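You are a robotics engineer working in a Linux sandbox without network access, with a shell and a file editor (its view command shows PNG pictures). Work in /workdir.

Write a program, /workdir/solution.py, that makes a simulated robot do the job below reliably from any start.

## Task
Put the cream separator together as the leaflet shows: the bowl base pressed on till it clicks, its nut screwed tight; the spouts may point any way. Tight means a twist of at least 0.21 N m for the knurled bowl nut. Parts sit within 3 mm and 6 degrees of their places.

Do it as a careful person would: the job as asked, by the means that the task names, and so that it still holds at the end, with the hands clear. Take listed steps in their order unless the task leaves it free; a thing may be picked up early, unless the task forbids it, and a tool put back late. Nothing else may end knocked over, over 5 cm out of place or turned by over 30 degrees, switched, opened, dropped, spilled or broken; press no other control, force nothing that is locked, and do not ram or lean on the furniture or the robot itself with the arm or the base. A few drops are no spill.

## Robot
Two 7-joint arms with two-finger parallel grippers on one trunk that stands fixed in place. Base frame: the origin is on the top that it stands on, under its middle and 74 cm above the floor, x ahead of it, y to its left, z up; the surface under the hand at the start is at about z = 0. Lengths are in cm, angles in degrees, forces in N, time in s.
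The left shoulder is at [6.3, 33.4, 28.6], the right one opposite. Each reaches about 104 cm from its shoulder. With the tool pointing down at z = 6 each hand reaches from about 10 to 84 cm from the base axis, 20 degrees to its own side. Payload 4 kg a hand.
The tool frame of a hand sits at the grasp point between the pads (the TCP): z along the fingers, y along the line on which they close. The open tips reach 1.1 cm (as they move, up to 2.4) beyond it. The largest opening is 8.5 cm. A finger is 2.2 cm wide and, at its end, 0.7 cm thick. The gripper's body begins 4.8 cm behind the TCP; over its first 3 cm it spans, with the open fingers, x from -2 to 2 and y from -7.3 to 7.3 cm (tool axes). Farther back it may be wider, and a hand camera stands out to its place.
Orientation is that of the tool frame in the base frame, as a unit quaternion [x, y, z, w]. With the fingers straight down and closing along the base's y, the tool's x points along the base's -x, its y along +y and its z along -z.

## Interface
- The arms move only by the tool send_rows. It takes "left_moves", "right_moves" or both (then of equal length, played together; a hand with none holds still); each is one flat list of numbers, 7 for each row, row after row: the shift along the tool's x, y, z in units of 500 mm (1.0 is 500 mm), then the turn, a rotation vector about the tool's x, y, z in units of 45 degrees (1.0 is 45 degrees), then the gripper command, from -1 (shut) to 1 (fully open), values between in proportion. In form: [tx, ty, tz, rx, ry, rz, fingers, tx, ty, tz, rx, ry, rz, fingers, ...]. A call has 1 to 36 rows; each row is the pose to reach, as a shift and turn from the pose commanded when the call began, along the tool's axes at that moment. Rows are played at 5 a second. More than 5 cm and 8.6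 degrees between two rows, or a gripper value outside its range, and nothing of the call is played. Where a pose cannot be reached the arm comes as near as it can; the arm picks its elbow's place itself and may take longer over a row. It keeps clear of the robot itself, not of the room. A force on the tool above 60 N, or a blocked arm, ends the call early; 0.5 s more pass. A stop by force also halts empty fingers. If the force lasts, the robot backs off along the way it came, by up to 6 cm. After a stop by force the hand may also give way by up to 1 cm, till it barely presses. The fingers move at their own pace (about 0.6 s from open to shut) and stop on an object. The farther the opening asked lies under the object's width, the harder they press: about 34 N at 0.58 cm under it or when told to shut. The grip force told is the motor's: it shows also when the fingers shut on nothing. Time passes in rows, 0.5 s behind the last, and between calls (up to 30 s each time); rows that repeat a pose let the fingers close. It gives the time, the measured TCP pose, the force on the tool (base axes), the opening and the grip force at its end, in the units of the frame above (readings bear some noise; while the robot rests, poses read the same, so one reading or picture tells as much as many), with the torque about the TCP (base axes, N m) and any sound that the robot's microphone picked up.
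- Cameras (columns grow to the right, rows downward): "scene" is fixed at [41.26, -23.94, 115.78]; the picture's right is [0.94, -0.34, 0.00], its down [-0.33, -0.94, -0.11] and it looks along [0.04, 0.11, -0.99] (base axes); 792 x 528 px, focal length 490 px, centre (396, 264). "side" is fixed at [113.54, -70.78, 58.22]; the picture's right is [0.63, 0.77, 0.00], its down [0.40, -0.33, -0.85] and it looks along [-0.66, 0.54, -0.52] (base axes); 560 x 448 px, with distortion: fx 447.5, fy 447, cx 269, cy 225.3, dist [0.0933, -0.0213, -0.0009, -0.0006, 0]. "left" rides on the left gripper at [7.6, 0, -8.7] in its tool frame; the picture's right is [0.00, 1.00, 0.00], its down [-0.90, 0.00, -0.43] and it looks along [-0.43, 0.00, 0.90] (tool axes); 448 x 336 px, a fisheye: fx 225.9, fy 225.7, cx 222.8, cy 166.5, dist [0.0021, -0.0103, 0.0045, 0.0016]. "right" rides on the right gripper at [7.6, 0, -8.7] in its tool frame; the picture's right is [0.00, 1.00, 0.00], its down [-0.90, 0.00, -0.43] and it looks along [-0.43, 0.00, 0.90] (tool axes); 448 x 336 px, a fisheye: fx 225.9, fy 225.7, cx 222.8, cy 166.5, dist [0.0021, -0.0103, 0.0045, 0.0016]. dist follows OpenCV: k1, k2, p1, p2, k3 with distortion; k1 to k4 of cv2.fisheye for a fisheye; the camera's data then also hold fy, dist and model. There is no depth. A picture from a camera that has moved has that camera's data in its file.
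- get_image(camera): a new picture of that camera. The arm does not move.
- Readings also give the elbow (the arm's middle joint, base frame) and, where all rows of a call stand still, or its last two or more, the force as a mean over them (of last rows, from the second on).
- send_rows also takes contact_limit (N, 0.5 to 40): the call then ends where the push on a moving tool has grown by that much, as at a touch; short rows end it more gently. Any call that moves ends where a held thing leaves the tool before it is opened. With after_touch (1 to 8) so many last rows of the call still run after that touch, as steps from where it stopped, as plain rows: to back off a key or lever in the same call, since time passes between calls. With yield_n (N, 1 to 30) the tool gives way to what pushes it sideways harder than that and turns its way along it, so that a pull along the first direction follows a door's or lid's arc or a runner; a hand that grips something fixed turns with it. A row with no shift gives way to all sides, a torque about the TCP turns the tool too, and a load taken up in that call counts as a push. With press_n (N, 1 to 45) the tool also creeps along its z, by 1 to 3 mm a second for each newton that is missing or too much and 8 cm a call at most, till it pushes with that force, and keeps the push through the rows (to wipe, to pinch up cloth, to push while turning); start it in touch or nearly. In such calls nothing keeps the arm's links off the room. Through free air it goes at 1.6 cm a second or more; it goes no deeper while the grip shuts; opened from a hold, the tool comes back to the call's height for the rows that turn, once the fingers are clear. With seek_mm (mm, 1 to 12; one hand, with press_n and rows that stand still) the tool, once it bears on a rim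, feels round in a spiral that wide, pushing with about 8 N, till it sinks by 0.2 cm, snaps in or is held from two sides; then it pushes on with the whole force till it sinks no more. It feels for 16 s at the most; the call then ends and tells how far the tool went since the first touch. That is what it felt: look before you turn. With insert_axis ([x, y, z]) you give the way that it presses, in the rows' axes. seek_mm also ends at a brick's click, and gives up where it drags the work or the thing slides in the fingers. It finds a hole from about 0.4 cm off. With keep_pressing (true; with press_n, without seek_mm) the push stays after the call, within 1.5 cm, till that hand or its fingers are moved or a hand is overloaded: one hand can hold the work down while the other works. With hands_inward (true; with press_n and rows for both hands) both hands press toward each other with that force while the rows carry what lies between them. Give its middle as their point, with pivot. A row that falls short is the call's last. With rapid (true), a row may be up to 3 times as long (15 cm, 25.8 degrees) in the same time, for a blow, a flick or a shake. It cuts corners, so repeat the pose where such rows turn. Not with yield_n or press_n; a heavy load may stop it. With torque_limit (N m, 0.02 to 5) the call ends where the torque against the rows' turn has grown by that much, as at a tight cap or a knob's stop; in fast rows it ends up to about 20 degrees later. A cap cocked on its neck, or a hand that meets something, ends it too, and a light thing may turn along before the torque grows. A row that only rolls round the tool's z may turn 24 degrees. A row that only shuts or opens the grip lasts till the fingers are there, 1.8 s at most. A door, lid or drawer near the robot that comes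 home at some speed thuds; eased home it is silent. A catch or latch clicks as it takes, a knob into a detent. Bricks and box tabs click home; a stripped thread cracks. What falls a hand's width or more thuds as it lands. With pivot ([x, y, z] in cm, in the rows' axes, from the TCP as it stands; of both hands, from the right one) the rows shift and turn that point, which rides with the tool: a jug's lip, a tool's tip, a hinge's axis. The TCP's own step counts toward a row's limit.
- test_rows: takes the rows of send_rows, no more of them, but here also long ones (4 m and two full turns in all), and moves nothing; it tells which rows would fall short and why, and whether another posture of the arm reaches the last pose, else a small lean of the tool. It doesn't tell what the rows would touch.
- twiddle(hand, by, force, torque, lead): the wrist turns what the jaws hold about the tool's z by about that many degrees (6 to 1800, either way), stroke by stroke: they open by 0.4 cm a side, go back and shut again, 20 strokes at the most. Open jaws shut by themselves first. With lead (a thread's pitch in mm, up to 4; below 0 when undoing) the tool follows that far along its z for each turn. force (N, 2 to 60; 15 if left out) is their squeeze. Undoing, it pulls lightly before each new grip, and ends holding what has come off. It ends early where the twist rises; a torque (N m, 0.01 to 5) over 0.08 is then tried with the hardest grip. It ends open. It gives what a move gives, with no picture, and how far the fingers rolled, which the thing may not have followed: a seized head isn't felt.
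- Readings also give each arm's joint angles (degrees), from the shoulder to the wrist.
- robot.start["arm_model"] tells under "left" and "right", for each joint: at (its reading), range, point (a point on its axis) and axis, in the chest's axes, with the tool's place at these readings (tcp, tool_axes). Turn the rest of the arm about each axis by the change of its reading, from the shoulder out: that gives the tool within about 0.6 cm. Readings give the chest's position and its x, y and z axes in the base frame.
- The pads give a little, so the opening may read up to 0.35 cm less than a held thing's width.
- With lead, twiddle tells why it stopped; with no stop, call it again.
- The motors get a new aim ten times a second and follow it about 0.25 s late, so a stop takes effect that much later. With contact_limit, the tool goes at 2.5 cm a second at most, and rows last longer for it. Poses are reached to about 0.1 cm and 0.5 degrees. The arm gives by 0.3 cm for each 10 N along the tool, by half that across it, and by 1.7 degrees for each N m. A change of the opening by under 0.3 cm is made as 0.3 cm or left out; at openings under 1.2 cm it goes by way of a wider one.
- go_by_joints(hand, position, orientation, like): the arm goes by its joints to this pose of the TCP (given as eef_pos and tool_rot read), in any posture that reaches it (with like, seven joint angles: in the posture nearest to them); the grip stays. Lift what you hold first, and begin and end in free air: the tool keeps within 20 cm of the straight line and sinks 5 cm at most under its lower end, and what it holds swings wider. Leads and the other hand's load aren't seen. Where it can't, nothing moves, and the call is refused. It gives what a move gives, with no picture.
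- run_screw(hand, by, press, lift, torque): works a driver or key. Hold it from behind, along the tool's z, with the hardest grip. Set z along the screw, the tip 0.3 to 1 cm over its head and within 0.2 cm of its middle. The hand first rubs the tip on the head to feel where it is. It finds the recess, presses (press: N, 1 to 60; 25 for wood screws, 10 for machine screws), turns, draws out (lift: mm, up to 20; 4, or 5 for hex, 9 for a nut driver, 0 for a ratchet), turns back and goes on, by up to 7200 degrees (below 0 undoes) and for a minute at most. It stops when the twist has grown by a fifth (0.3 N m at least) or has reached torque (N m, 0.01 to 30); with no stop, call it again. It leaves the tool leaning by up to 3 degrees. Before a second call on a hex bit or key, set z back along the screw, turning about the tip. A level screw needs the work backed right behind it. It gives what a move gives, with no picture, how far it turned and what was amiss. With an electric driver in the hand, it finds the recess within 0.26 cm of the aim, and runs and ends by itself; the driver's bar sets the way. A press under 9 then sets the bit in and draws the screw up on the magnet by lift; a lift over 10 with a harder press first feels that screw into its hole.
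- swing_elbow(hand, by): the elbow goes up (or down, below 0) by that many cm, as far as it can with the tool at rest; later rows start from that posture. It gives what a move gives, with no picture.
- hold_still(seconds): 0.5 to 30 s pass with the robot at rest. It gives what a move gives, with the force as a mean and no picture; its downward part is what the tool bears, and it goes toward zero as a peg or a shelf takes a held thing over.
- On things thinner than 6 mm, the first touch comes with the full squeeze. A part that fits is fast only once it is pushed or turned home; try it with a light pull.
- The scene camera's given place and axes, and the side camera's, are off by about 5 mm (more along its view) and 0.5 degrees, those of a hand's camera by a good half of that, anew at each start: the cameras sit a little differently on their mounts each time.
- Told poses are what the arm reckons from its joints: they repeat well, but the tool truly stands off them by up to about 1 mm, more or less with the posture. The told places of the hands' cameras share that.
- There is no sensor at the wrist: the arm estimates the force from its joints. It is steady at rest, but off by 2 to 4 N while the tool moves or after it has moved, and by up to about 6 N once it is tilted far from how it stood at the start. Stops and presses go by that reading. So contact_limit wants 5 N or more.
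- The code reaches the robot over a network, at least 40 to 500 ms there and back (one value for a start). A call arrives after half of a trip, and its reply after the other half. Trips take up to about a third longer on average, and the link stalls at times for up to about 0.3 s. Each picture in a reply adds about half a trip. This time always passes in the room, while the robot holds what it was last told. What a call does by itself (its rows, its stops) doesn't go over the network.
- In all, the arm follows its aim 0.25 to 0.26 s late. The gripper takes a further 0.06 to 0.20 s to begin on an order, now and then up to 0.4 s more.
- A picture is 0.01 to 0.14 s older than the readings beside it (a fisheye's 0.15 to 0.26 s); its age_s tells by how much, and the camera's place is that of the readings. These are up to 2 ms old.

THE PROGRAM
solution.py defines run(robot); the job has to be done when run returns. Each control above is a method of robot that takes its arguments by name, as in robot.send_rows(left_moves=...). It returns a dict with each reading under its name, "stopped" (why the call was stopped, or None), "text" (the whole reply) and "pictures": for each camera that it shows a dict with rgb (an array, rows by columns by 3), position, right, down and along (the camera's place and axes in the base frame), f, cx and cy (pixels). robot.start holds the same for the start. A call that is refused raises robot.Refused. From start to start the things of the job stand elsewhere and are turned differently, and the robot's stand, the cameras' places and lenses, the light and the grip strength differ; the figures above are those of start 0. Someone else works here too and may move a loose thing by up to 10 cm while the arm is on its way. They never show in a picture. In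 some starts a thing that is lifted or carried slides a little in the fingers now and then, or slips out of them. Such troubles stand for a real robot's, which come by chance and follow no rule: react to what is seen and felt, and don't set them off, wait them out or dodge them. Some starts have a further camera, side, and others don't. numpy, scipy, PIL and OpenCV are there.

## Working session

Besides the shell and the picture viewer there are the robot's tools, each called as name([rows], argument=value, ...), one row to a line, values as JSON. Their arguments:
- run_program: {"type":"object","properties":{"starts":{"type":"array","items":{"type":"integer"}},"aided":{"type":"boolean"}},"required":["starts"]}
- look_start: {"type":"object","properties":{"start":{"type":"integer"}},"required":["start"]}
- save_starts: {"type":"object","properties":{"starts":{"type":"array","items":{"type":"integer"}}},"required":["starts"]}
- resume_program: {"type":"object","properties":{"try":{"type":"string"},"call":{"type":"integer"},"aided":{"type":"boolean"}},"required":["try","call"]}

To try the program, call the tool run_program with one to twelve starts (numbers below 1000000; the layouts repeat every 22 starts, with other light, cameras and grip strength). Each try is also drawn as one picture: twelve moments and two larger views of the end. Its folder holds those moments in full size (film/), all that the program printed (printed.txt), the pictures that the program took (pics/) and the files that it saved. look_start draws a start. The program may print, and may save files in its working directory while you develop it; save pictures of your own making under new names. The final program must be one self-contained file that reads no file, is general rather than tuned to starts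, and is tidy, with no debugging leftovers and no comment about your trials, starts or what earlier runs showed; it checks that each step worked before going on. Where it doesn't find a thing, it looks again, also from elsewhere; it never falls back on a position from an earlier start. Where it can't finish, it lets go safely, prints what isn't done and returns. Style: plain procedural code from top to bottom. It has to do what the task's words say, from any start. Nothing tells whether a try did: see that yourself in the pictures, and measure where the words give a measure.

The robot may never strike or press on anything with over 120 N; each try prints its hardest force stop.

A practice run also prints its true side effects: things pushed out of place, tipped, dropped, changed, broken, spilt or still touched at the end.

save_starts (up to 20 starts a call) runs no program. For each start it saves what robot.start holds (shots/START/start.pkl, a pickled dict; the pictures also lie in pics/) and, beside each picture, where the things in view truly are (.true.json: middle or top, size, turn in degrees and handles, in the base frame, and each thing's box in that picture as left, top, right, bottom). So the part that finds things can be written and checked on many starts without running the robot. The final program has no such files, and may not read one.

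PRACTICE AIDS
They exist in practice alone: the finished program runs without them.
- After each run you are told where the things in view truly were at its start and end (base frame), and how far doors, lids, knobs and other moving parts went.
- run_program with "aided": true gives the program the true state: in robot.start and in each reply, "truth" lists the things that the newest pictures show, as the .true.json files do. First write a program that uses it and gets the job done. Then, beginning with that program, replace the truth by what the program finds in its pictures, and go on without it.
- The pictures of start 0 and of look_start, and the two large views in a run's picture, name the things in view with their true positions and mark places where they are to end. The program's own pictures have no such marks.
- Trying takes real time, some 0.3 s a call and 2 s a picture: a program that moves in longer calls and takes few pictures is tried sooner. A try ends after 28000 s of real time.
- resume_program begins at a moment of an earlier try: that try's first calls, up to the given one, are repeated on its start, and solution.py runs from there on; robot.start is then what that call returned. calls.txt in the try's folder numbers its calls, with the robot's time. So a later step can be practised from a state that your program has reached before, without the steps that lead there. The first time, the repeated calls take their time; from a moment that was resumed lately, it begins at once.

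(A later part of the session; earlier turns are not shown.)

```bash
cd /workdir; cat dev/p3_motion.py
```

```text
# ------------------------------------------------------------------ moving the arms
# A stance is the TCP's x, y, z, then the bearing of the camera's side of the hand, the lean
# of the fingers toward that side and their roll across it.

def stance(position, yaw, lean=0.0, roll=0.0):
    return np.array([*position, yaw, lean, roll], float)


def raised(pose, by):
    return pose + (0, 0, by, 0, 0, 0)


def at_height(pose, z):
    return raised(pose, z - pose[2])


def tool_axes(pose):
    level = np.column_stack([heading(pose[3]), heading(pose[3] - 90), -UP])
    return level @ turn_by([0, pose[4], 0]) @ turn_by([pose[5], 0, 0])


def other_hand(hand):
    return HANDS[hand == "left"]


def shoulder_of(job, hand):
    return np.add(job["arms"][hand]["point"][1], job["reading"]["chest position"])


def outward(job, hand, position):
    return bearing(position[:3] - shoulder_of(job, hand))


def gap_of(job, hand):
    return job["reading"][hand + "_finger_gap"]


def stance_of(position, axes, near):
    """The stance with these tool axes whose bearing is nearest to the given one."""
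    yaw, lean, roll = Rotation.from_matrix(axes * (1, -1, -1)).as_euler("ZYX", degrees=True)
    return stance(position, yaw + 360 * round((near - yaw) / 360), -lean, roll)


def measured(job, hand):
    """The hand's stance as read, its bearing counted the way that the wrist is wound."""
    reading = job["reading"]
    position = np.array(reading[hand + "_eef_pos"], float)
    axes = Rotation.from_quat(reading[hand + "_tool_rot"]).as_matrix()
    wrist = reading[hand + "_joint angles"][6] * (1 if hand == "right" else -1)
    upright = axes[2, 2] < -.8 or hand not in job["aim"]
    return stance_of(position, axes, outward(job, hand, position) + wrist if upright else job["aim"][hand][3])


def wrist_offset(job, hand, pose):
    """From the shoulder to the wrist at this stance, and how far that can be at most."""
    arm = job["arms"][hand]
    shoulder, elbow, wrist = (np.array(arm["point"][k]) for k in (1, 3, 5))
    point = pose[:3] - tool_axes(pose)[:, 2] * np.linalg.norm(wrist - arm["tcp"])
    return (point - shoulder_of(job, hand),
            np.linalg.norm(elbow - shoulder) + np.linalg.norm(wrist - elbow) - 1.5)


def reach_margin(job, hand, pose):
    """How far (cm) the wrist is from the inner and outer ends of the arm's reach."""
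    offset, full = wrist_offset(job, hand, pose)
    other = shoulder_of(job, other_hand(hand))
    room = min(apart(point, other) for point in (pose[:3], offset + shoulder_of(job, hand)))
    twist = 140 - abs(pose[3] - bearing(offset))
    span = np.linalg.norm(offset)
    return min(full - span, span - 24, np.hypot(*offset[:2]) - 21, room - 25, twist / 4)


def within_reach(job, hand, pose):
    """The stance, shifted level as far as the arm's reach makes it necessary."""
    offset, full = wrist_offset(job, hand, pose)
    radius = np.hypot(*offset[:2])
    allowed = np.clip(radius, 21, np.sqrt(max(full ** 2 - offset[2] ** 2, 25 ** 2)))
    return pose + (*(offset[:2] * (allowed / radius - 1)), 0, 0, 0, 0)


def tilted_to_reach(job, hand, pose):
    """The stance, with the fingers tilted toward or from the shoulder if only that reaches it."""
    way = np.radians(outward(job, hand, pose) - pose[3])
    choices = [pose + (0, 0, 0, 0, tilt * np.cos(way), tilt * np.sin(way)) for tilt in (0, 8, -8, 15, -15, 22, 30)]
    return max(choices, key=lambda choice: min(reach_margin(job, hand, choice), 1))


def note(job, reading):
    job["reading"] = reading
    job["clicked"] |= any(sound in reading["text"] for sound in ("snap", "click"))
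    return reading["stopped"]


def rows_from(start, poses, gap):
    axes = tool_axes(start)
    grip = float(np.clip(2 * gap / FULL_OPENING - 1, -1, 1))
    rows = []
    for pose in poses:
        turn = Rotation.from_matrix(axes.T @ tool_axes(pose)).as_rotvec(degrees=True)
        rows += [*((pose[:3] - start[:3]) @ axes / 50), *(turn / 45), grip]
    return [float(number) for number in rows]


def path_between(start, end, step):
    """Stances from start to end, at most step cm apart, easing in and out."""
    turn = np.abs(end[3:] - start[3:]).sum()
    length = max(np.linalg.norm(end[:3] - start[:3]) / step, turn / 8)
    if length < .01:
        return []
    if length <= 2:
        paces = np.ones(int(np.ceil(length)))
    else:
        paces = np.r_[.5, np.ones(int(np.ceil(length - 1))), .5]
    return [start + (end - start) * share for share in np.cumsum(paces) / paces.sum()]


def move(job, hand, *waypoints, step=4.0, rest=0, **options):
    """Move through the waypoints. Gives why the hand stopped short, or None."""
    poses, last = [], job["aim"][hand]
    for waypoint in waypoints:
        poses += path_between(last, waypoint, step)
        last = waypoint
    poses += [last] * max(rest, not poses)
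    while poses:
        start = job["aim"][hand]
        count = min(36, len(poses))
        while abs(poses[count - 1][3] - start[3]) > 160:
            count -= 1
        rows = rows_from(start, poses[:count], job["opening"][hand])
        stopped = note(job, job["robot"].send_rows(**{hand + "_moves": rows}, **options))
        end, poses, now = poses[count - 1], poses[count:], measured(job, hand)
        miss = np.abs(now - end)
        if not stopped and "out of reach" in job["reading"]["text"] and miss[:3].max() > .25:
            stopped = "fell short"
        if stopped or "press_n" in options or miss[:3].max() > .8 or miss[3:].max() > 3:
            plumb = np.abs(end - start)[[0, 1, 3, 4, 5]].max() < .01 and "seek_mm" not in options
            job["aim"][hand] = at_height(end, now[2]) if plumb and miss[:2].max() < .5 else now
            return stopped or (None if "press_n" in options else "fell short")
        if "contact_limit" in options or np.linalg.norm((end - start)[:3]) < 2:
            job["aim"][hand] = end
        else:
            job["aim"][hand] = end + (now - end) * np.where(miss > (.15, .15, .15, .6, .6, .6), 1, .25)
    return None


def feel_to(job, hand, target, step=.5):
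    """Go straight to the target unless something is in the way. Tells if it got there."""
    for _ in range(4):
        before = job["aim"][hand]
        stopped = move(job, hand, target, step=step, contact_limit=7)
        if not stopped:
            return True
        if np.linalg.norm((job["aim"][hand] - before)[:3]) < .12 or "left the tool" in stopped:
            break
        step = min(step, .15)
    return False


def lower(job, hand, z, step=.5):
    return feel_to(job, hand, at_height(job["aim"][hand], z), step)


def set_opening(job, hand, gap):
    job["opening"][hand] = gap
    return move(job, hand, rest=2)


def take_view(job, camera):
    return view_from(job, camera, job["robot"].get_image(camera=camera)["pictures"][camera])


def view_from(job, camera, picture):
    if camera not in job["balance"]:
        job["balance"][camera] = white_balance(picture["rgb"])
    mount = job["mount"].get(camera, np.zeros(6))
    if camera not in HANDS:
        return make_view(picture, job["balance"][camera], mount)
    now = measured(job, camera)
    return make_view(picture, job["balance"][camera], mount, (now[:3], tool_axes(now)),
                     gap_of(job, camera))


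# ------------------------------------------------------------------ keeping clear of things

def distance_table(kind):
    """Distance to the part, below 0 inside it, over radius 0..20 and height -15..40, 10 cells to the cm."""
    shape = SHAPES[kind]
    if "distance" not in shape:
        mask = np.ones((550, 200), np.uint8)
        cv2.fillPoly(mask, [np.round((np.array(shape["outline"]) + (0, 15)) * 10).astype(np.int32)], 0)
        shape["distance"] = (ndimage.distance_transform_edt(mask) - ndimage.distance_transform_edt(1 - mask)) / 10
    return shape["distance"]


def clearances(points, solids):
    """How far each point is from the nearest of the solids."""
    least = np.full(len(points), 10.0)
    for kind, (foot, axis) in solids:
        height = (points - foot) @ axis
        radius = np.sqrt(np.maximum(((points - foot) ** 2).sum(-1) - height ** 2, 0))
        cells = np.clip(height * 10 + 150.5, 0, 549), np.clip(radius * 10 + .5, 0, 199)
        least = np.minimum(least, distance_table(kind)[cells[0].astype(int), cells[1].astype(int)])
    return least


def hand_points(gap):
    """Points on the gripper, its camera and the wrist, in the tool's frame."""
    boxes = [*gripper_boxes(gap), ((3, -2.5, -12), (10, 2.5, -6.5))]
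    points = [box_points(low, high, 1.5) for low, high in boxes]
    return np.vstack(points + [circle(4.8, z, 14) for z in np.arange(-34, -7, 2.0)])


def solids_of(thing):
    solids = [(thing["kind"], thing["pose"])]
    if "pipe" in thing:
        foot, axis = thing["pose"]
        way = unit(np.cross(axis, heading(thing["pipe"] - 90)))
        solids.append(("pipe", (foot + 5.4 * way + PIPES[thing["kind"]][0] * axis, way)))
    return solids


def stack_solids(job):
    return [solid for thing in job["stack"] for solid in solids_of(thing)]


def known_solids(job, but=None):
    return [solid for thing in job["stack"] + job["loose"] if thing is not but for solid in solids_of(thing)]


def obstacles(job, but=None):
    posts = [np.zeros(3)] + [shoulder_of(job, hand) * (1, 1, 0) for hand in HANDS]
    return known_solids(job, but) + job["pegs"] + [("post", (foot, UP)) for foot in posts]


def stack_top(job):
    return max((thing["pose"][0][2] + size_of(thing["kind"])[1] for thing in job["stack"]), default=0)


def clear_height(points, pose, solids):
    """How high the TCP must be at this stance for these points of the tool to be over everything."""
    cloud = pose[:3] + points @ tool_axes(pose).T
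    lift = 1.2 - cloud[:, 2].min()
    for kind, (foot, axis) in solids:
        tilt = np.hypot(*axis[:2])
        for radius, height in SHAPES[kind]["outline"]:
            centre = foot + axis * height
            near = np.hypot(*(cloud - centre)[:, :2].T) < radius + 2.3 + tilt
            if near.any():
                lift = max(lift, centre[2] + radius * tilt + 1.2 - cloud[near, 2].min())
    return pose[2] + lift


def travel(job, hand, target, load=(), but=None):
    """Bring the hand and its load (points of the tool) to the target, rising only where it must."""
    start, solids = job["aim"][hand], known_solids(job, but) + job["pegs"]
    points = np.vstack([hand_points(gap_of(job, hand)), hand_points(job["opening"][hand]), *load])
    legs = max(np.linalg.norm((target - start)[:2]) / 3.8, np.abs(target - start)[3:].sum() / 7.9)
    stops = [start + (target - start) * share for share in np.linspace(0, 1, int(legs) + 2)]
    heights = [max(start[2], clear_height(points, within_reach(job, hand, stop), solids)) for stop in stops]
    heights = np.maximum.accumulate(np.maximum(heights, heights[1:] + [target[2]]))
    for index in range(len(stops) - 2, 0, -1):
        heights[index] = max(heights[index], heights[index + 1] - 6)
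    route = [within_reach(job, hand, at_height(stop, z)) for stop, z in zip(stops, heights)]
    return move(job, hand, *route, within_reach(job, hand, target), rest=1)
```

```bash
cd /workdir; cat dev/p4_finding.py
```

```text
# ------------------------------------------------------------------ finding things

def around(point, radius):
    x, y = round(float(point[0])), round(float(point[1]))
    return x - radius, x + radius, y - radius, y + radius


def housing_of(job):
    return job["stack"][0]["pose"][0]


def park(job, hand):
    """Take the hand up and out to its own side, where it is in nobody's way."""
    side = 1 if hand == "left" else -1
    home = stance(shoulder_of(job, hand) * (1, 1, 0) + 46 * heading(32 * side) + 39 * UP, 32 * side)
    for _ in range(3):
        start = job["aim"][hand]
        if np.linalg.norm(start - home) < 3:
            break
        lifted = [at_height(start, max(start[2], z)) for z in (stack_top(job) + 4, 36)]
        move(job, hand, *(within_reach(job, hand, pose) for pose in lifted), home)


def unwind(job, hand):
    """Put the arm into its plain posture, elbow up, if it has wound itself far from that."""
    side = 1 if hand == "right" else -1
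    joints = job["reading"][hand + "_joint angles"]
    if abs(joints[2]) < 90 and abs(joints[0] - side * outward(job, hand, job["aim"][hand])) < 90:
        return
    park(job, hand)
    pose = job["aim"][hand]
    offset, full = wrist_offset(job, hand, pose)
    bend = 2 * np.degrees(np.arccos(min(np.linalg.norm(offset) / (full + 1.5), 1)))
    pitch = angle_between(unit(offset), UP) - bend / 2
    like = [side * bearing(offset), pitch, 0, bend, 0, 180 - pitch - bend, side * (pose[3] - bearing(offset))]
    try:
        note(job, job["robot"].go_by_joints(
            hand=hand, position=pose[:3].tolist(), like=[float(angle) for angle in like],
            orientation=Rotation.from_matrix(tool_axes(pose)).as_quat().tolist()))
    except job["robot"].Refused:
        return
    job["aim"][hand] = measured(job, hand)


def take_turn(job, hand):
    """Let this hand work, with the other out of the way."""
    park(job, other_hand(hand))
    job["hand"] = hand
    unwind(job, hand)


def look_from(job, hand, pose):
    """A picture from this stance, or from above it where something is in the way."""
    job["opening"][hand] = FULL_OPENING
    pose = at_height(pose, max(pose[2], clear_height(hand_points(FULL_OPENING), pose, known_solids(job)) + .5))
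    travel(job, hand, tilted_to_reach(job, hand, pose))
    return take_view(job, hand)


def look_over(job, point, height, hands):
    """Pictures of a place from three sides, by the hand that reaches it best."""
    above = point * (1, 1, 0) + height * UP
    hand = max(hands, key=lambda hand: (min(reach_margin(job, hand, stance(above, outward(job, hand, above))), 8)
                                        + 3 * (hand == job["hand"])))
    take_turn(job, hand)
    yaw = outward(job, hand, above)
    return [look_from(job, hand, stance(above - 3 * heading(yaw) + 8 * heading(yaw + turn), yaw))
            for turn in (180, 60, -60)]


def find_housing(views):
    found = [result for view in views for result in find_standing(view, "housing", WHOLE_TABLE, 0)]
    pose, match = max(found, key=lambda result: result[1], default=(None, 0))
    return pose[0] if match > .5 else None


def seen_edges(view, kind, pose):
    points, tangents = visible_edges(view, kind, pose)
    frame = frame_of(pose[1])
    pixels, normals = pixels_and_normals(view, pose[0] + points @ frame.T, tangents @ frame.T)
    offsets, weights = nearest_edges(view, pixels, normals, 1.5)
    return points, pixels + offsets[:, None] * normals, normals, weights


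def calibrate(job, hand):
    """Learn how the hand's camera sits and where the spindle is, from views round the housing."""
    take_turn(job, hand)
    views, edges, housing = [], [], housing_of(job)
    for turn, z, back in ((0, 25, 5), (-90, 17, 5), (-100, 13, 0), (0, 12, 0), (100, 13, 0), (90, 17, 5)):
        yaw = outward(job, hand, housing) + turn
        view = look_from(job, hand, stance(housing + z * UP - back * heading(yaw), yaw))
        for rough, _ in find_standing(view, "housing", around(housing, 14), 0, count=1):
            pose, match = search_pose([view], "housing", rough, [(.4, .2)] * 2 + [(.9, .3)] + [(0, 1)] * 3,
                                      (1, 1, 1, 2, 2, 0), pivot=6)
            if match > .5:
                views.append(view)
                edges.append(seen_edges(view, "housing", pose))
                housing = rough[0] if len(views) == 1 else housing
    if len(views) < 4:
        return

    def misfit(x):
        errors = [x[:6] / .35]
        for view, (points, pixels, normals, weights) in zip(views, edges):
            remount(view, x[:6])
            errors.append(((project(view, points + (*x[6:], 0)) - pixels) * normals).sum(1) * weights)
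        return np.concatenate(errors)

    best = least_squares(misfit, np.r_[np.zeros(6), housing[:2]], loss="cauchy", f_scale=.6).x
    job["mount"][hand], job["centre"][hand] = best[:6], np.r_[best[6:], 0]
    job["stack"][0]["pose"] = job["centre"][hand], UP
    log('calibrated', hand, len(views), best)


def find_pipe(views, thing):
    """Note which way a spout's pipe points, unless that is known and the pictures hide it."""
    kind, pose = thing["kind"], thing["pose"]
    if kind not in PIPES:
        return
    height, mix = PIPES[kind]
    ways, votes = circle(1, 0, 120)[:, None] @ frame_of(pose[1]).T, 0
    spine = pose[0] + np.arange(7, 11.6, .75)[:, None] * ways + height * pose[1]
    for view in views:
        tint = (np.dstack([view["chroma"], view["light"]]) @ mix).astype(np.float32)
        across = 1.6 * unit(np.cross(ways, view["eye"] - spine))
        middle, *sides = (sample(tint, project(view, spine + side * across)) for side in (0, -1, 1))
        seen = in_sight(view, spine.reshape(-1, 3), [(kind, pose)]).reshape(middle.shape)
        votes = votes + (np.clip((middle - np.max(sides, 0)) / .25, -.15, 1) * seen).mean(1)
    votes = ndimage.gaussian_filter1d(votes, 1, mode="wrap")
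    log('pipe', kind, len(views), bearing(ways[np.argmax(votes), 0]), votes.max(), thing.get('pipe'))
    if votes.max() > .3 or "pipe" not in thing:
        thing["pipe"] = bearing(ways[np.argmax(votes), 0])


def shown(view, kind, pose, others=()):
    """Whether enough of the part would be in this picture to judge it."""
    radius, height = SHAPES[kind]["rings"][0]
    spots = pose[0] + circle(radius + .1, height + .1, 16) @ frame_of(pose[1]).T
    return in_sight(view, spots, others).mean() > .7


def overlap(kind, pose, things):
    """Whether a part standing here would take the room of one of these things."""
    return pose[0][2] < 5 and any(
        apart(pose[0], thing["pose"][0]) < .8 * (size_of(kind)[0] + size_of(thing["kind"])[0]) for thing in things)


def survey(job, views):
    """List the loose parts that the views agree on, the likeliest first."""
    stack, guesses, area = solids_of(job["stack"][0]), [], around(housing_of(job), 60)
    for view in views:
        if "found" not in view:
            view["found"] = {kind: find_standing(view, kind, area, RACK_HEIGHT.get(kind, 0), count=ORDER.count(kind) + 3)
                             for kind in PARTS}
            view["maps"].clear()
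    for kind in PARTS:
        places = []
        for view in views:
            for pose, match in view["found"][kind]:
                if match > .4 and all(apart(pose[0], other[0]) > 1.2 for other in places):
                    places.append(pose)
        for pose in places:
            fits = [(view, fit_pose([view], kind, pose, LEVEL)) for view in views if shown(view, kind, pose, stack)]
            best = sorted(match_of([view], kind, fit, stack) for view, fit in fits)[-3:]
            guesses.append({"kind": kind, "pose": pose, "match": sum(best) / (len(best) + .3)})
    racked = [guess["pose"][0] for guess in guesses if guess["kind"] == "disc" and guess["match"] > .5]
    for guess in guesses:
        if guess["kind"] == "disc" and all(abs(apart(guess["pose"][0], foot) - PEG_SPACING) > .7 for foot in racked):
            guess["match"] *= .7
    found = []
    for guess in sorted(guesses, key=lambda guess: -guess["match"] - .012 * size_of(guess["kind"])[0]):
        kind = guess["kind"]
        wanted = sum(other["kind"] == kind for other in found) < ORDER.count(kind)
        if wanted and guess["match"] > .42 and not overlap(kind, guess["pose"], found + job["stack"]):
            find_pipe(views, guess)
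            found.append(guess)
    job["loose"] = found
    job["pegs"] = [("peg", (thing["pose"][0] * (1, 1, 0), UP)) for thing in found if thing["kind"] == "disc"]
    log('survey', len(found), [(t['kind'], t['pose'][0][:2].round(1).tolist(), round(t['match'], 2)) for t in found])


def table_ends(job):
    """The middles of the two groups of parts, on either side of the housing."""
    offsets = [(thing["pose"][0] - housing_of(job)) * (1, 1, 0) for thing in job["loose"]]
    way = np.linalg.svd(offsets + [(0, 30, 0)])[2][0]
    groups = [[24 * side] + [offset for offset in offsets if offset @ side > 0] for side in (way, -way)]
    return [housing_of(job) + np.mean(group, 0) for group in groups]


def get_bearings(job):
    """Find the housing and the parts, and calibrate the hands' cameras. Tells if that worked."""
    views = [view_from(job, camera, picture) for camera, picture in job["reading"]["pictures"].items()]
    for hand in HANDS:
        park(job, hand)
    views.insert(0, take_view(job, "scene"))
    housing = find_housing(views)
    for y in (0, -25, 25):
        if housing is None:
            housing = find_housing(look_over(job, np.array([42.0, y, 0]), 34, HANDS))
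    if housing is None:
        return False
    job["stack"].append({"kind": "housing", "pose": (housing, UP)})
    survey(job, views)
    for hand in HANDS * 2:
        if hand not in job["centre"]:
            calibrate(job, hand)
    if not job["centre"]:
        return False
    views = views[:1]
    job["ends"] = table_ends(job)
    for point in job["ends"]:
        views = look_over(job, point, 32, job["centre"]) + views
    survey(job, views)
    if len(job["loose"]) < len(ORDER):
        survey(job, look_over(job, housing, 32, job["centre"]) + views)
    return True


def spot(job, view, thing, radius):
    """Look for a standing part within radius of where it was, and note where it is."""
    kind, foot = thing["kind"], thing["pose"][0]
    others = [other for other in job["loose"] + job["stack"][:1] if other is not thing]
    found = [search_pose([view], kind, thing["pose"], [(.8, .2)] * 2 + [(0, 1)] * 4, LEVEL)]
    if found[0][1] < .68:
        found += [(pose, match - .05) for pose, match in find_standing(view, kind, around(foot, radius + 9), foot[2], .2, 8)]
    log('spot', kind, foot, [(p[0], round(m, 2)) for p, m in found[:3]])
    found = [(pose, match) for pose, match in found
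             if match > .5 and apart(pose[0], foot) < radius and not overlap(kind, pose, others)]
    if found:
        thing["pose"] = max(found, key=lambda result: result[1])[0]
        find_pipe([view], thing)
    return bool(found)


def check_neighbours(job, view, thing):
    """Follow any other part in this picture that has been moved."""
    for other in job["loose"]:
        kind, pose = other["kind"], other["pose"]
        if other is not thing and not other.get("fallen") and apart(pose[0], view["eye"]) < 25:
            hiding = [solid for solid in known_solids(job, other) if solid[0] != "disc"]
            if shown(view, kind, pose, hiding) and match_of([view], kind, fit_pose([view], kind, pose, LEVEL)) < .4:
                spot(job, view, other, 11)


def on_spindle(job, kind, pose):
    upright = angle_between(pose[1], UP) < (3 if is_wide(kind) else 6)
    return upright and apart(pose[0], housing_of(job)) < .45 and pose[0][2] > 5


def settled(job, kind, pose):
    """The pose, set square if the part stands on the spindle, the table, the board or the rack, else None."""
    if on_spindle(job, kind, pose):
        return housing_of(job) + pose[0][2] * UP, UP
    levels = [0, BOARD_HEIGHT, RACK_HEIGHT.get(kind, 0)]
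    level = min(levels, key=lambda level: abs(level - pose[0][2]))
    if angle_between(pose[1], UP) < 4 and abs(level - pose[0][2]) < .35:
        return np.r_[pose[0][:2], level], UP
    return None


def can_rest(job, thing, pose):
    """Whether the part could lie so: not inside another, and on the table or borne round its middle."""
    kind = thing["kind"]
    points = surface_points(kind, pose)
    gaps = clearances(points, known_solids(job, thing) + job["pegs"])
    if on_spindle(job, kind, pose):
        return gaps.min() > -.7 and pose[0][2] < max(stack_top(job), PARTS[kind]["seat"]) + .5
    if gaps.min() < -.5 or np.mean(gaps < 0) > .15 or points[:, 2].min() < -.7:
        return False
    contacts = (points[gaps < .7] - points.mean(0)) @ circle(1, 0, 8).T
    return points[:, 2].min() < RACK_HEIGHT["disc"] + .5 or contacts.max(0, initial=-9).min() > -.5


def likeliest_pose(job, views, thing, area):
    """Where in the area these views show the part best, in whatever way it lies, and the match."""
    kind, known = thing["kind"], known_solids(job, thing)

    def neighbours(place):
        return [(other, pose) for other, pose in known if apart(pose[0], place) < 9 + size_of(other)[0]]

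    def judged(pose):
        twin = any(other == kind and np.linalg.norm(pose[0] - foot) < .3 + (foot[2] < 5) for other, (foot, _) in known)
        if twin or not can_rest(job, thing, pose):
            return pose, 0.0
        match = match_of(views, kind, pose, neighbours(pose[0]))
        match *= .8 ** sum(np.linalg.norm(pose[0] - foot) < 2 for foot in thing.get("not at", ()))
        grey = SHAPES[kind]["paint"][0][2] == "steel"
        return pose, match * (stands_out(views, kind, pose, known) ** .5 if grey else 1)

    others = [other for other in job["loose"] + job["stack"][:1] if other is not thing]
    results = [(thing["pose"], 0.0)]
    for level in {0, RACK_HEIGHT.get(kind, 0)}:
        for view in views:
            for pose, match in find_standing(view, kind, area, level, count=6):
                if match > .45 and not overlap(kind, pose, others):
                    for _ in range(2):
                        pose = fit_pose(views, kind, pose, ANY_WAY, others=neighbours(pose[0]))
                    results.append(judged(pose))
    places = list(coloured_places(views, kind, area, max(9, stack_top(job) + 3), known, 7))
    if apart(thing["pose"][0], housing_of(job)) < 8:
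        heights = np.arange(stack_top(job), PARTS[kind]["seat"] - 2, -2.5) + size_of(kind)[1] * .45
        places[2:2] = [housing_of(job) + height * UP for height in heights]
    for place in places:
        if max(match for _, match in results) < .68:
            results.append(judged(find_fallen(views, kind, place, neighbours(place))[0]))
    log('likeliest', kind, [(p[0], p[1], round(m, 2)) for p, m in sorted(results, key=lambda r: -r[1])[:3]])
    return max(results, key=lambda result: result[1])


def find_again(job, thing):
    """Look for a part that isn't where it was: round that place, then over the whole table."""
    kind = thing["kind"]
    places = [(thing["pose"][0], 20, 20), (housing_of(job), 32, 30)] + [(end, 32, 30) for end in job["ends"]]
    for point, height, radius in places:
        views = look_over(job, point, height, job["centre"])
        pose, match = likeliest_pose(job, views, thing, around(point, radius))
        if match > .42 and (height > 20 or apart(pose[0], point) > 7):
            views = look_over(job, pose[0], 20, job["centre"])
            pose, match = likeliest_pose(job, views, thing, around(pose[0], 8))
        if match > .47:
            if kind == "nut" and pose[1][2] < 0:
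                pose = pose[0] + size_of(kind)[1] * pose[1], -pose[1]
            standing = settled(job, kind, pose)
            thing.update(pose=standing or pose, fallen=standing is None, views=views)
            find_pipe(views, thing)
            return True
    return False
```

```bash
cd /workdir; cat dev/p5_job.py; cat dev/instr.py; cat dev/e0.py
```

```text
# ------------------------------------------------------------------ taking parts
# A hold is a part's pose in the tool's frame.

def hold_of(pose, part):
    axes = tool_axes(pose)
    return (part[0] - pose[:3]) @ axes, part[1] @ axes


def part_at(pose, hold):
    axes = tool_axes(pose)
    return pose[:3] + axes @ hold[0], axes @ hold[1]


def stance_for(hold, foot, yaw):
    """The stance that stands the held part upright with its foot here."""
    x, y, z = -hold[1]
    pose = stance(foot, yaw, -np.degrees(np.arctan2(x, np.hypot(y, z))), np.degrees(np.arctan2(y, z)))
    pose[:3] -= tool_axes(pose) @ hold[0]
    return pose


def backed(pose, by):
    return pose - np.r_[tool_axes(pose)[:, 2] * by, 0, 0, 0]


def grasp_stance(grip, part, yaw, lean, side):
    """Where the hand takes a part, closing across its axis; side tells which wall of a wide one."""
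    foot, axis = part
    _, across, along = axis @ tool_axes(stance(foot, yaw, lean))
    roll = -np.degrees(np.arctan(across / np.copysign(max(abs(along), .01), along)))
    pose = stance(foot + grip["grip"] * axis, yaw, lean, roll)
    axes = tool_axes(pose)
    depth = max(grip["depth"] - 1.1 * abs(np.sin(np.radians(lean))), min(grip["depth"], .45))
    pose[:3] += axes[:, 2] * (depth - fingertip(grip["width"])) - axes[:, 1] * side * grip.get("wall", 0)
    return pose


def opening_for(grip):
    return min(grip["width"] + (1.2 if grip["width"] > 5 else 1.6), FULL_OPENING)


def holding(job, hand):
    width = job["grip"][hand]["width"]
    return job["opening"][hand] == 0 and .55 * width < gap_of(job, hand) < width + .7


def placing_reach(job, hand, hold, turn):
    """The reach to spare when this hand brings the held part over the separator, turned so far."""
    above = job["centre"][hand] + (stack_top(job) + 1.5) * UP
    return reach_margin(job, hand, stance_for(hold, above, outward(job, hand, above) + turn))


def rate_grasp(job, thing, solids, hand, yaw, lean, side):
    """A plan to take the part this way, with a score, or None if that won't do."""
    kind, part = thing["kind"], thing["pose"]
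    slant = angle_between(part[1], -tool_axes(grasp_stance(PARTS[kind], part, yaw, lean, side))[:, 2])
    passing = slant > 85 and kind in PASSING_GRIPS and len(job["centre"]) == 2
    grip = PASSING_GRIPS[kind] if passing else PARTS[kind]
    grasp = grasp_stance(grip, part, yaw, lean, side)
    if abs(grasp[5]) > 20 or (slant > (6 if kind == "nut" else 36) and not passing):
        return None
    reach = min(reach_margin(job, hand, pose) for pose in (grasp, backed(grasp, 8), raised(grasp, 8)))
    if not passing:
        hold = hold_of(grasp, part)
        reach = min(reach, max(placing_reach(job, hand, hold, turn) for turn in (0, 70, -70)))
    if reach < 0:
        return None
    axes = tool_axes(grasp)
    cloud = grasp[:3] + hand_points(opening_for(grip)) @ axes.T
    way_in = [z * UP - 8 * axes[:, 2] for z in range(0, 17, 4)] + [-4 * axes[:, 2]]
    rooms = [clearances(cloud + shift, solids).min() for shift in (0, 2.5 * UP, *way_in)]
    if min(rooms[2:]) < .5:
        return None
    awkward = max(np.hypot(lean, 1.5 * grasp[5]), .5 * (180 - slant) * (slant > 125) if passing else slant)
    score = (3 * min(*rooms, 1.5) + .3 * min(reach, 3) - .12 * awkward + .5 * (hand == job["hand"])
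             - abs(yaw - outward(job, hand, grasp)) / 120)
    return dict(score=score, hand=hand, grip=grip, passing=passing, way=(yaw, lean, side))


def plan_grasp(job, thing):
    """The best way to take this part, or None."""
    foot, axis = thing["pose"]
    solids = [solid for solid in obstacles(job, thing) + solids_of(thing)[1:] if apart(solid[1][0], foot) < 40]
    slanted, plans = abs(axis[2]) < .99, []
    for hand in job["centre"]:
        ahead = outward(job, hand, foot)
        turns = ((bearing(axis) - ahead) * slanted + np.arange(0, 360, 15) + 180) % 360 - 180
        for lean in (0, 8, -8, 14, -14, 20, -20, 26, -26, 32, -32):
            rated = [rate_grasp(job, thing, solids, hand, ahead + turn, lean, side)
                     for turn in turns if abs(turn) < (125 if slanted else 91)
                     for side in ((1, -1) if "wall" in PARTS[thing["kind"]] else (0,))]
            plans += [plan for plan in rated if plan]
            if any(plan and plan["score"] > 4.5 for plan in rated):
                break
    return max(plans, key=lambda plan: plan["score"], default=None)


def stance_over(thing, plan, height):
    """The planned grasp, drawn back till the TCP is this far over the part."""
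    grasp = grasp_stance(plan["grip"], thing["pose"], *plan["way"])
    top = surface_points(thing["kind"], thing["pose"])[:, 2].max()
    return backed(grasp, (top + height - grasp[2]) / -tool_axes(grasp)[2, 2])


def line_up(job, thing):
    """Bring a hand just over the part, following it if it is moved. Gives the plan, or None."""
    kind = thing["kind"]
    for height in (7, 3.2, 3.2, 3.2, 3.2):
        plan = plan_grasp(job, thing)
        if plan is None:
            return None
        hand, before = plan["hand"], thing["pose"][0]
        log('plan', kind, hand, np.array(plan['way']), 'passing' * plan['passing'], round(plan['score'], 1))
        take_turn(job, hand)
        job["opening"][hand] = opening_for(plan["grip"])
        travel(job, hand, stance_over(thing, plan, height))
        view = take_view(job, hand)
        if thing.get("fallen"):
            others = [solid for solid in known_solids(job, thing) if apart(solid[1][0], before) < 14]
            thing["pose"] = fit_pose([view] + thing["views"], kind, thing["pose"], ANY_WAY, others=others)
            log('fallen', thing['pose'], match_of([view], kind, thing["pose"], others))
            there = match_of([view], kind, thing["pose"], others) > .35
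        else:
            there = spot(job, view, thing, 11)
        if not there:
            thing.setdefault("not at", []).append(before)
            return None
        check_neighbours(job, view, thing)
        if height < 4 and apart(before, thing["pose"][0]) < .8:
            return plan
    return None


def let_go(job, hand):
    """Open the fingers a little and draw them back out of the way."""
    grip = job["grip"][hand]
    set_opening(job, hand, 1.3 if "wall" in grip else opening_for(grip))
    move(job, hand, raised(job["aim"][hand], 3), step=1.5)


def pick_up(job, thing):
    """Shut a hand on the part. Gives the plan and the hold, or None."""
    kind, plan = thing["kind"], line_up(job, thing)
    if plan is None:
        return None
    hand, grip = plan["hand"], plan["grip"]
    grasp, over = grasp_stance(grip, thing["pose"], *plan["way"]), stance_over(thing, plan, 3.2)
    job["grip"][hand] = grip
    if not all(feel_to(job, hand, pose, step) for pose, step in ((over, .5), (backed(grasp, 1.3), .5), (grasp, .2))):
        log('touched', job["aim"][hand] - grasp)
        if np.linalg.norm((job["aim"][hand] - grasp)[:3]) > grip["depth"]:
            move(job, hand, backed(job["aim"][hand], 4), step=1.5)
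            return None
        # The tips rest on what the part lies on, and they reach farther as they shut.
        move(job, hand, backed(job["aim"][hand], fingertip(grip["width"]) - fingertip(opening_for(grip)) + .05))
    set_opening(job, hand, 0)
    view, now = take_view(job, hand), measured(job, hand)
    if thing.get("fallen"):
        pose = fit_pose([view], kind, thing["pose"], (.4, .6, .2, 4, 4, 0), tool_axes(now), grip["grip"])
    else:
        pose = fit_pose([view], kind, thing["pose"], LEVEL)
    log('gripped', kind, thing['pose'][0], pose[0], pose[1], round(match_of([view], kind, pose), 2), 'gap', gap_of(job, hand))
    if holding(job, hand) and match_of([view], kind, pose) > .3:
        thing["pose"], thing["back"] = pose, now
        return plan, hold_of(now, pose)
    if gap_of(job, hand) < .15:
        thing.setdefault("not at", []).append(thing["pose"][0])
    let_go(job, hand)
    return None


def check_hold(job, hand, kind, hold):
    """Look how the part lies in the fingers now: it may have slid down or tipped. Gives the hold."""
    view, now, grip = take_view(job, hand), measured(job, hand), job["grip"][hand]
    axes, expected, pivot = tool_axes(now), part_at(now, hold), grip["grip"]
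    slack, slant, rolls = slide_of(kind, grip), min(abs(hold[1][0]), .5), grip["width"] > 5 or "wall" in grip
    freedom, below = (.03 + slant / 2, .2, 1, 1.5 if rolls else .5, 1, 0), stack_solids(job)
    pose = fit_pose([view], kind, expected, freedom, axes, pivot, below)
    match = match_of([view], kind, pose, below)
    log('steady', kind, (pose[0] - expected[0]) @ axes, 'match %.2f' % match)
    if match < .8:
        middle = moved(expected, np.array([0, 0, slack / 2, 0, 0, 0]), axes, pivot)
        spans = [(slack * slant, .12), (0, 1), (slack / 2 + .2, .15), (12 * rolls, 3), (18, 3), (0, 1)]
        other, other_match = search_pose([view], kind, middle, spans, freedom, axes, pivot, below)
        if other_match > match + .07:
            pose, match = other, other_match
    shift = (pose[0] + pivot * pose[1] - expected[0] - pivot * expected[1]) @ axes
    log('hold', kind, hold, 'shift', shift, 'turn %.1f' % angle_between(pose[1], expected[1]), 'match %.2f' % match)
    if match < .5 or ((np.abs(shift) < (.25, .2, .3)).all() and angle_between(pose[1], expected[1]) < 3):
        return hold
    return hold_of(now, pose)


def slide_of(kind, grip):
    """How far the part can slide down in the fingers before it leaves them."""
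    return float(np.clip(size_of(kind)[1] - grip["grip"] + grip["depth"], 1, 3.6)) if grip["width"] < 5 else 1.2


def way_out(job, hand, kind, hold):
    """Stances that lift the held part a little and take it from under whatever juts out over it."""
    lifted = raised(job["aim"][hand], 2.5)
    cloud = lifted[:3] + np.vstack([surface_points(kind, hold), hand_points(gap_of(job, hand))]) @ tool_axes(lifted).T
    column = np.vstack([cloud + z * UP for z in range(2, 26, 2)])
    away = heading(bearing(lifted[:3] - housing_of(job))) * (apart(lifted, housing_of(job)) > 7)
    free = (far for far in range(10) if clearances(column + far * away, stack_solids(job)).min() > .6)
    return lifted, lifted + (*(next(free, 0) * away), 0, 0, 0)


def carry(job, hand, thing, hold, target):
    """Lift the held part and bring it to the target. Tells if it got there."""
    start, kind = job["aim"][hand], thing["kind"]
    load = surface_points(kind, hold, 1.5)
    if kind in PIPES:
        sweep = np.vstack([circle(radius, PIPES[kind][0] - 1.3, 40) for radius in (8, 10, 12)])
        load = np.vstack([load, hold[0] + sweep @ frame_of(hold[1]).T])
    load = [load, load + (0, 0, min(slide_of(kind, job["grip"][hand]), 2))]
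    for _ in range(3):
        stopped = (move(job, hand, *way_out(job, hand, kind, hold), step=1)
                   or travel(job, hand, target, load, thing))
        if not stopped or not holding(job, hand):
            break
    if "pipe" in thing:
        thing["pipe"] += job["aim"][hand][3] - start[3]
    thing["pose"] = part_at(measured(job, hand), hold)
    return not stopped and holding(job, hand)


def facing(axis, held, spin, way):
    """Tool axes, the fingers level to the left (way 1) or right, that lay the held axis along axis."""
    axes = tool_axes(stance(MEETING_POINT, 0, spin, 90 * way))
    return axes @ turn_by(unit(np.cross(held, axis @ axes)) * angle_between(held, axis @ axes))


def hand_over(job, giver, thing, hold):
    """Pass the part to the other hand, which takes it from its top. Gives that hand's hold, or None."""
    kind, taker, way = thing["kind"], other_hand(giver), 1 if giver == "right" else -1
    grip, axis = PARTS[kind], np.array([0.0, way, 0.0])
    spin = max((45, -45, 135, -135), key=lambda spin: np.sum(
        facing(axis, hold[1], spin, way) * [[.3, 0, 1], [0, 0, 0], [.1, 0, -1]]))
    axes = facing(axis, hold[1], spin, way)
    offer = stance_of(MEETING_POINT - axes @ (hold[0] + grip["grip"] * hold[1]), axes, 0)
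    if not carry(job, giver, thing, hold, stance(offer[:3] - 8 * axis, offer[3])):
        return None
    unwind(job, taker)
    if move(job, giver, offer, rest=1):
        return None
    hold = check_hold(job, giver, kind, hold)
    thing["pose"] = foot, axis = part_at(measured(job, giver), hold)

    holds = [hold_of(grasp_stance(grip, (foot, UP), 0, lean, 0), (foot, UP)) for lean in (0, 8, -8, 14, 20, 26)]
    taken = max(holds, key=lambda held: min(placing_reach(job, taker, held, 0), 2))
    axes = facing(axis, taken[1], -45 if spin in (45, -135) else 45, -way)
    grasp = stance_of(foot - axes @ taken[0], axes, 0)
    log('hand over', spin, offer, grasp, taken)
    job["hand"], job["grip"][taker], job["opening"][taker] = taker, grip, opening_for(grip)
    if not move(job, taker, backed(grasp, 14), backed(grasp, 5)) and feel_to(job, taker, grasp):
        set_opening(job, taker, 0)
    leaving = giver if holding(job, taker) else taker
    set_opening(job, leaving, opening_for(job["grip"][leaving]))
    move(job, leaving, backed(job["aim"][leaving], 3), step=1)
    move(job, leaving, backed(job["aim"][leaving], 9))
    park(job, leaving)
    job["hand"] = hand = other_hand(leaving)
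    hold = hold_of(measured(job, hand), thing["pose"])
    move(job, hand, stance(job["aim"][hand][:3], job["aim"][hand][3]))
    if hand == giver or not holding(job, hand):
        return None
    place = thing["back"][:3] * (1, 1, 0)
    thing["back"] = stance_for(hold, place, outward(job, hand, place))
    return check_hold(job, hand, kind, hold)


# ------------------------------------------------------------------ fitting parts

def seat_of(job, kind):
    return PARTS[kind]["seat"] + DISC_PITCH * sum(thing["kind"] == kind == "disc" for thing in job["stack"])


def plan_placing(job, hand, thing, hold):
    """The hand's bearing at the separator: outward, unless the reach or a pipe wants another."""
    centre = job["centre"][hand]
    ahead = outward(job, hand, centre)
    later = [other for other in job["loose"] if other is not thing]

    def score(turn):
        room = 12
        if "pipe" in thing:
            end = centre + 12 * heading(thing["pipe"] + ahead + turn - job["aim"][hand][3])
            room = min([apart(end, other["pose"][0]) - size_of(other["kind"])[0] for other in later] + [room])
        return room + 5 * min(placing_reach(job, hand, hold, turn), 1) - abs(turn) / 40

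    return ahead + max(range(-120, 121, 10), key=score)


def push_down(job, hand, force, rows, **options):
    down = -UP @ tool_axes(job["aim"][hand])
    return move(job, hand, rest=rows, press_n=force, insert_axis=down.tolist(), **options)


def set_down(job, hand, kind, hold, yaw):
    """Lower the held part onto its seat, feeling for the way in if it catches. Tells if it is down."""
    seat, entry = seat_of(job, kind), PARTS[kind]["entry"]
    # A disc is let go on the distributor's tube, while the fingers and the palm still have room.
    rest = {"base": seat + .2, "disc": max(seat + .85, 11.3), "nut": entry}.get(kind, seat)
    lowest = rest if kind == "disc" else rest - 1
    for attempt in range(3):
        hold = check_hold(job, hand, kind, hold)
        foot = part_at(measured(job, hand), hold)[0][2]
        if attempt and foot < rest + .4:
            return True
        level = stack_top(job) + .8 if attempt == 0 else foot + .5
        if attempt:
            move(job, hand, raised(job["aim"][hand], .5), step=.5)
        over = stance_for(hold, job["centre"][hand] + level * UP, yaw)
        feel_to(job, hand, over)
        offset = over[2] - level
        for seeking in (False, True) if attempt else (False,):
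            if seeking:
                push_down(job, hand, 8, 10, seek_mm=4)
            for z, step in ((entry + .3, .5), (entry - .8, .15), (rest + .8, .5), (lowest, .15)):
                z = offset + max(z, lowest)
                if z < job["aim"][hand][2] and not lower(job, hand, z, step):
                    break
            foot = part_at(measured(job, hand), hold)[0][2]
            log('down', kind, attempt, seeking, part_at(measured(job, hand), hold), 'rest', rest)
            if foot < rest + .4 or not holding(job, hand):
                return True
    return False


def press_home(job, hand):
    """Press the base on till it clicks."""
    for force in (30, 38, 45):
        if not job["clicked"]:
            push_down(job, hand, force, 15)
    return job["clicked"]


def twiddle(job, hand, by, torque):
    lead = 10 * THREAD_PITCH * (1 if by > 0 else -1)
    stopped = note(job, job["robot"].twiddle(hand=hand, by=by, force=15, torque=torque, lead=lead))
    job["aim"][hand], job["opening"][hand] = measured(job, hand), gap_of(job, hand)
    return stopped


def tighten(job, hand, hold):
    """Screw the nut down. Tells if it ran down the thread and is tight; if it binds, undo it."""
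    start, rolled = job["aim"][hand], 0
    thread = part_at(start, hold)[0][2] - PARTS["nut"]["seat"]
    for _ in range(6):
        stopped = twiddle(job, hand, 1800, NUT_TORQUE)
        rolled += job["reading"]["fingers rolled"]
        sunk = min(rolled / 360 * THREAD_PITCH, thread)
        if stopped:
            break
        move(job, hand, raised(start, -sunk))
    log('tighten', stopped, rolled, thread, sunk, start[2] - job["aim"][hand][2])
    if not stopped or "torque" not in stopped:
        return False
    if thread - sunk > .6:
        twiddle(job, hand, -min(rolled + 90, 800), 2 * NUT_TORQUE)
    return thread - sunk <= .6


def on_seat(job, kind, pose):
    """Whether the part at this pose is at its place on the separator."""
    play = .25 if is_wide(kind) else .35
    return on_spindle(job, kind, pose) and -play < pose[0][2] - seat_of(job, kind) < play + .2 * (kind == "disc")


def seated(job, views, kind):
    """Whether these pictures show the part at its place on the separator."""
    seat = job["centre"][job["hand"]] + seat_of(job, kind) * UP
    tilt = 6 if is_wide(kind) else 0
    spans = [(0, 1), (0, 1), (1.5, .15), (tilt, 2), (tilt, 2), (0, 1)]
    others = [solid for solid in stack_solids(job) if solid[0] != kind or kind == "disc"]
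    pose, match = search_pose(views, kind, (seat, UP), spans, (.1, .1, 1, 1.5, 1.5, 0), others=others)
    log('seated', kind, len(views), pose[0] - seat, 'tilt %.1f' % angle_between(pose[1], UP), 'match %.2f' % match)
    return match > .45 and on_seat(job, kind, pose)


def put_back(job, hand, thing, hold):
    """Set the held part down where it was taken from and let go."""
    if carry(job, hand, thing, hold, raised(thing["back"], 4)):
        lower(job, hand, thing["back"][2] - 1, step=.3)
    let_go(job, hand)


def put_on(job, thing, hold):
    """Carry the held part to the separator and fit it. Tells if it is in its place."""
    hand, kind = job["hand"], thing["kind"]
    centre, yaw = job["centre"][hand], plan_placing(job, hand, thing, hold)
    hover = stance_for(hold, centre + (stack_top(job) + 1 + slide_of(kind, job["grip"][hand])) * UP, yaw)
    job["clicked"] = False
    started = kind in FASTENED and on_spindle(job, kind, thing["pose"]) and thing["pose"][0][2] < PARTS[kind]["entry"] + .3
    down = started or (carry(job, hand, thing, hold, hover) and set_down(job, hand, kind, hold, yaw))
    if holding(job, hand) and not down:
        put_back(job, hand, thing, hold)
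    if apart(thing["pose"][0], centre) > 6:
        return False
    fast = kind not in FASTENED
    if not fast and holding(job, hand):
        fast = press_home(job, hand) if kind == "base" else tighten(job, hand, hold)
    let_go(job, hand)
    thing["pose"] = centre + seat_of(job, kind) * UP, UP
    top = max(stack_top(job), thing["pose"][0][2] + size_of(kind)[1])
    move(job, hand, at_height(job["aim"][hand], max(top + 3.5, job["aim"][hand][2])), step=2, rest=1)
    return fast and (seated(job, [take_view(job, hand)], kind)
                     or seated(job, look_over(job, centre, top + 8, [hand]), kind))


def try_fitting(job, thing):
    """Take the part, turn it over if need be, and put it on. Tells if it is in its place."""
    taken = pick_up(job, thing)
    if taken is None:
        return False
    plan, hold = taken
    passed = hand_over(job, plan["hand"], thing, hold) if plan["passing"] else hold
    if passed is None and holding(job, plan["hand"]):
        put_back(job, plan["hand"], thing, hold)
    return passed is not None and put_on(job, thing, passed)


def fit_part(job, kind):
    """Put the next part of this kind in its place, trying again after a mishap. Tells if it is done."""
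    mine = [thing for thing in job["loose"] if thing["kind"] == kind]
    if not mine:
        job["loose"].append({"kind": kind, "pose": (housing_of(job), UP)})
    thing = min(mine, key=lambda thing: apart(thing["pose"][0], housing_of(job)), default=job["loose"][-1])
    for attempt in range(8):
        log('== fit', kind, attempt)
        if (attempt or not mine) and not find_again(job, thing):
            break
        if (kind not in FASTENED and on_seat(job, kind, thing["pose"])) or try_fitting(job, thing):
            job["loose"] = [other for other in job["loose"] if other is not thing]
            job["stack"].append(thing)
            return True
    return False


def run(robot):
    job = dict(robot=robot, reading=robot.start, arms=robot.start["arm_model"], aim={}, hand="right",
               opening={hand: FULL_OPENING for hand in HANDS}, grip={}, clicked=False,
               balance={}, mount={}, centre={}, stack=[], loose=[], pegs=[], ends=[])
    job["aim"] = {hand: measured(job, hand) for hand in HANDS}
    left = list(ORDER)
    if get_bearings(job):
        while left and fit_part(job, left[0]):
            left.pop(0)
    if not left:
        views = look_over(job, housing_of(job), stack_top(job) + 6, [job["hand"]])
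        left = [kind for kind in ORDER[-2:] if not seated(job, views, kind)]
    for hand in (job["hand"], other_hand(job["hand"])):
        park(job, hand)
    print("Not done, still to be fitted: " + ", ".join(left) if left else "The separator is put together.")


import pickle, time, copy
np.set_printoptions(suppress=True, precision=2, linewidth=400)
LOG = open("log.txt", "a")
def log(*a): print(*a, file=LOG, flush=True)
DEV = dict(n=0, tag='cal')
_note = note
def note(job, r):
    DEV['n']+=1
    s=_note(job, r)
    h=DEV.get('mover') or job['hand']
    extra=[l for l in r['text'].split('\n') if not l.startswith(('left_','right_','time_s','chest','left joints','right joints','truth'))]
    extra=[e.replace("the force on the tool changed by as much as was asked; the commanded pose now lies on the row's line, as far along as the tool got",'touch') for e in extra]
    log('  #%d t=%.1f %s'%(DEV['n'],r['time_s'],h[0]), measured(job,h),'F',r[h+'_force'],'T',r[h+'_wrist_torque'],'gap',r[h+'_finger_gap'],r[h+'_gripper_force'],'J',np.round(r[h+'_joint angles']).astype(int),extra or '')
    return s
_move = move
def move(job, hand, *a, **k):
    DEV['mover']=hand
    s=_move(job, hand, *a, **k)
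    if s=='fell short': log('  SHORT', hand, a[-1] if a else '')
    return s
def slim(things): return [{k:v for k,v in t.items() if k!='views'} for t in things]
def take_view(job, camera):
    r = job["robot"].get_image(camera=camera); DEV['n']+=1
    v = view_from(job, camera, r["pictures"][camera]); DEV['truth']=r.get('truth')
    pickle.dump(dict(pic=r['pictures'][camera],tool=v['tool'],gap=gap_of(job,camera) if camera in HANDS else None,balance=job['balance'][camera],mount=job['mount'].get(camera,np.zeros(6)),truth=r.get('truth'),stack=slim(job['stack']),loose=slim(job['loose']),centre=job['centre'],pegs=job['pegs']),open('v%03d_%s_%s.pkl'%(DEV['n'],camera,DEV['tag'].replace(' ','')),'wb'))
    if r.get('truth') and camera in HANDS and v['tool'] is not None and job['opening'][camera]<.1:
        t,R=v['tool']
        near=min(r['truth'],key=lambda x:np.linalg.norm(np.array(x['centre'])-t))
        log('   true in tool',near['name'],(np.array(near['centre'])-t)@R,'tilt',near['tilt'],near['centre'])
    return v
_fit_part = fit_part
def fit_part(job, kind):
    DEV['tag']=kind; DEV['job']=job
    return _fit_part(job, kind)
_run = run
def run(robot):
    try: _run(robot)
    except Exception:
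        import traceback; log(traceback.format_exc()); print('CRASH')
    job = DEV.get('job')
    if job:
        DEV['tag']='end'; take_view(job,'scene')
        log('END', [t['kind'] for t in job['stack']][-1], len(job['stack'])-1, 'cpu %.0f' % time.process_time(), 'rss', __import__('resource').getrusage(0).ru_maxrss//1000)
_check_hold = check_hold
def check_hold(job, hand, kind, hold):
    new = _check_hold(job, hand, kind, hold)
    pickle.dump(dict(kind=kind,hold=hold,new=new,grip=job['grip'][hand],view='v%03d_%s_%s.pkl'%(DEV['n'],hand,DEV['tag'].replace(' ',''))),open('h%03d.pkl'%DEV['n'],'wb'))
    return new
```

```bash
cd /workdir; ls runs | tail -12; cat tmp/lg.sh; cat tmp/sum.sh; grep -n "== fit" runs/020_start103/log.txt | head -40; cat tmp/t10.py
```

```text
019_start8
019_start9
020_start100
020_start101
020_start102
020_start103
020_start104
020_start105
020_start106
020_start107
020_start108
020_start109
#!/bin/sh
# compact log view
grep -v "^TEST\|^{'" | sed "s/array//g; s/ T \[[^]]*\]//; s/  */ /g; s/stopped in row \([0-9]*\) ([a-z]* hand): /row\1 /; s/; the commanded pose is now the measured one//" | cut -c1-${1:-190}
#!/bin/sh
for r in runs/$1_*; do echo "== $r: $(grep -c '' $r/log.txt) lines"; grep -h "== fit .* [1-9]$\|^tighten\|left the tool\|thud\|touched\|hardest\|SHORT\|hand over\|Traceback\|^END\|^down .* [12] \|^seated .* 3 \|snap\|click\|crack" $r/log.txt | tmp/lg.sh 400 | sed 's/ r \[.*J \[[^]]*\]//; s/ l \[.*J \[[^]]*\]//' | cut -c1-${2:-150} | head -${3:-22}; done
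32:== fit base 0
62:== fit distributor 0
91:== fit disc 0
119:== fit disc 0
147:== fit disc 0
175:== fit disc 0
203:== fit disc 0
231:== fit disc 0
259:== fit disc 0
310:== fit disc 1
344:== fit necked disc 0
373:== fit hood 0
402:== fit nut 0
437:== fit skim spout 0
470:== fit cream spout 0
500:== fit float chamber 0
527:== fit float 0
554:== fit tank 0
581:== fit tap plug 0
exec(open('/workdir/dev/devlib.py').read())
import re
L=[]
def log(*a): L.append(' '.join(map(str,a)))
def run_check(f,kind,hold,grip):
    v=load(f); t,R=v['tool']; now=stance_of(t,R,0)
    globals().update(take_view=lambda j,h:v, measured=lambda j,h:now)
    new=check_hold(dict(grip={'x':grip},stack=v['d']['stack']),'x',kind,hold)
    return v['d'],new
stats={}
for r in sorted(glob.glob('/workdir/runs/01[5-9]_*')+glob.glob('/workdir/runs/02*')):
    vs=sorted(glob.glob(r+'/v*.pkl'))
    if not vs: continue
    lines=open(r+'/log.txt').read().split('\n')
    hold=None
    for i,f in enumerate(vs):
        kind=KINDS.get(f.split('_')[-1][:-4])
        if not kind: continue
        d=pickle.load(open(f,'rb'))
        if d['gap'] is None or abs(d['gap']-PARTS[kind]['width'])>.45: hold=None; continue
        n=int(f.split('/')[-1][1:4])
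        if hold is None:
            g=d; hold='next'; continue
        if hold=='next':
            k=max(j for j,l in enumerate(lines) if l.startswith('  #') and int(l.split()[0][1:])<n)
            l=next((l for l in lines[k:k+6] if l.startswith('hold')),None)
            if l is None: hold=None; continue
            nums=[float(x) for x in re.findall(r'-?\d+\.\d*',l)[:6]]; hold=(np.array(nums[:3]),unit(np.array(nums[3:])))
        t0=time.process_time(); d,new=run_check(f,kind,hold,PARTS[kind]); t0=time.process_time()-t0
        a=true_entry(g,kind,g['tool'][0]); b=true_entry(d,kind,d['tool'][0])
        tr=(np.array(b['centre'])-d['tool'][0])@d['tool'][1]-(np.array(a['centre'])-g['tool'][0])@g['tool'][1] if a and b else np.zeros(3)
        nums=[float(x) for x in re.findall(r'-?\d+\.\d*',L[-1][L[-1].index('shift'):])]
        stats.setdefault(kind,[]).append(nums)
        if np.abs(tr).max()>.22 or new is not hold: print(r[-11:],f.split('/')[-1],'true',tr,'tilt',b and b['tilt'],L[-1][L[-1].index('shift'):],'CHANGED' if new is not hold else '','%.1fs'%t0)
for k,v in stats.items():
    v=np.array(v); print(k,len(v),'median',np.median(v,0),'max',np.abs(v).max(0),'min match',v[:,-1].min())
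```

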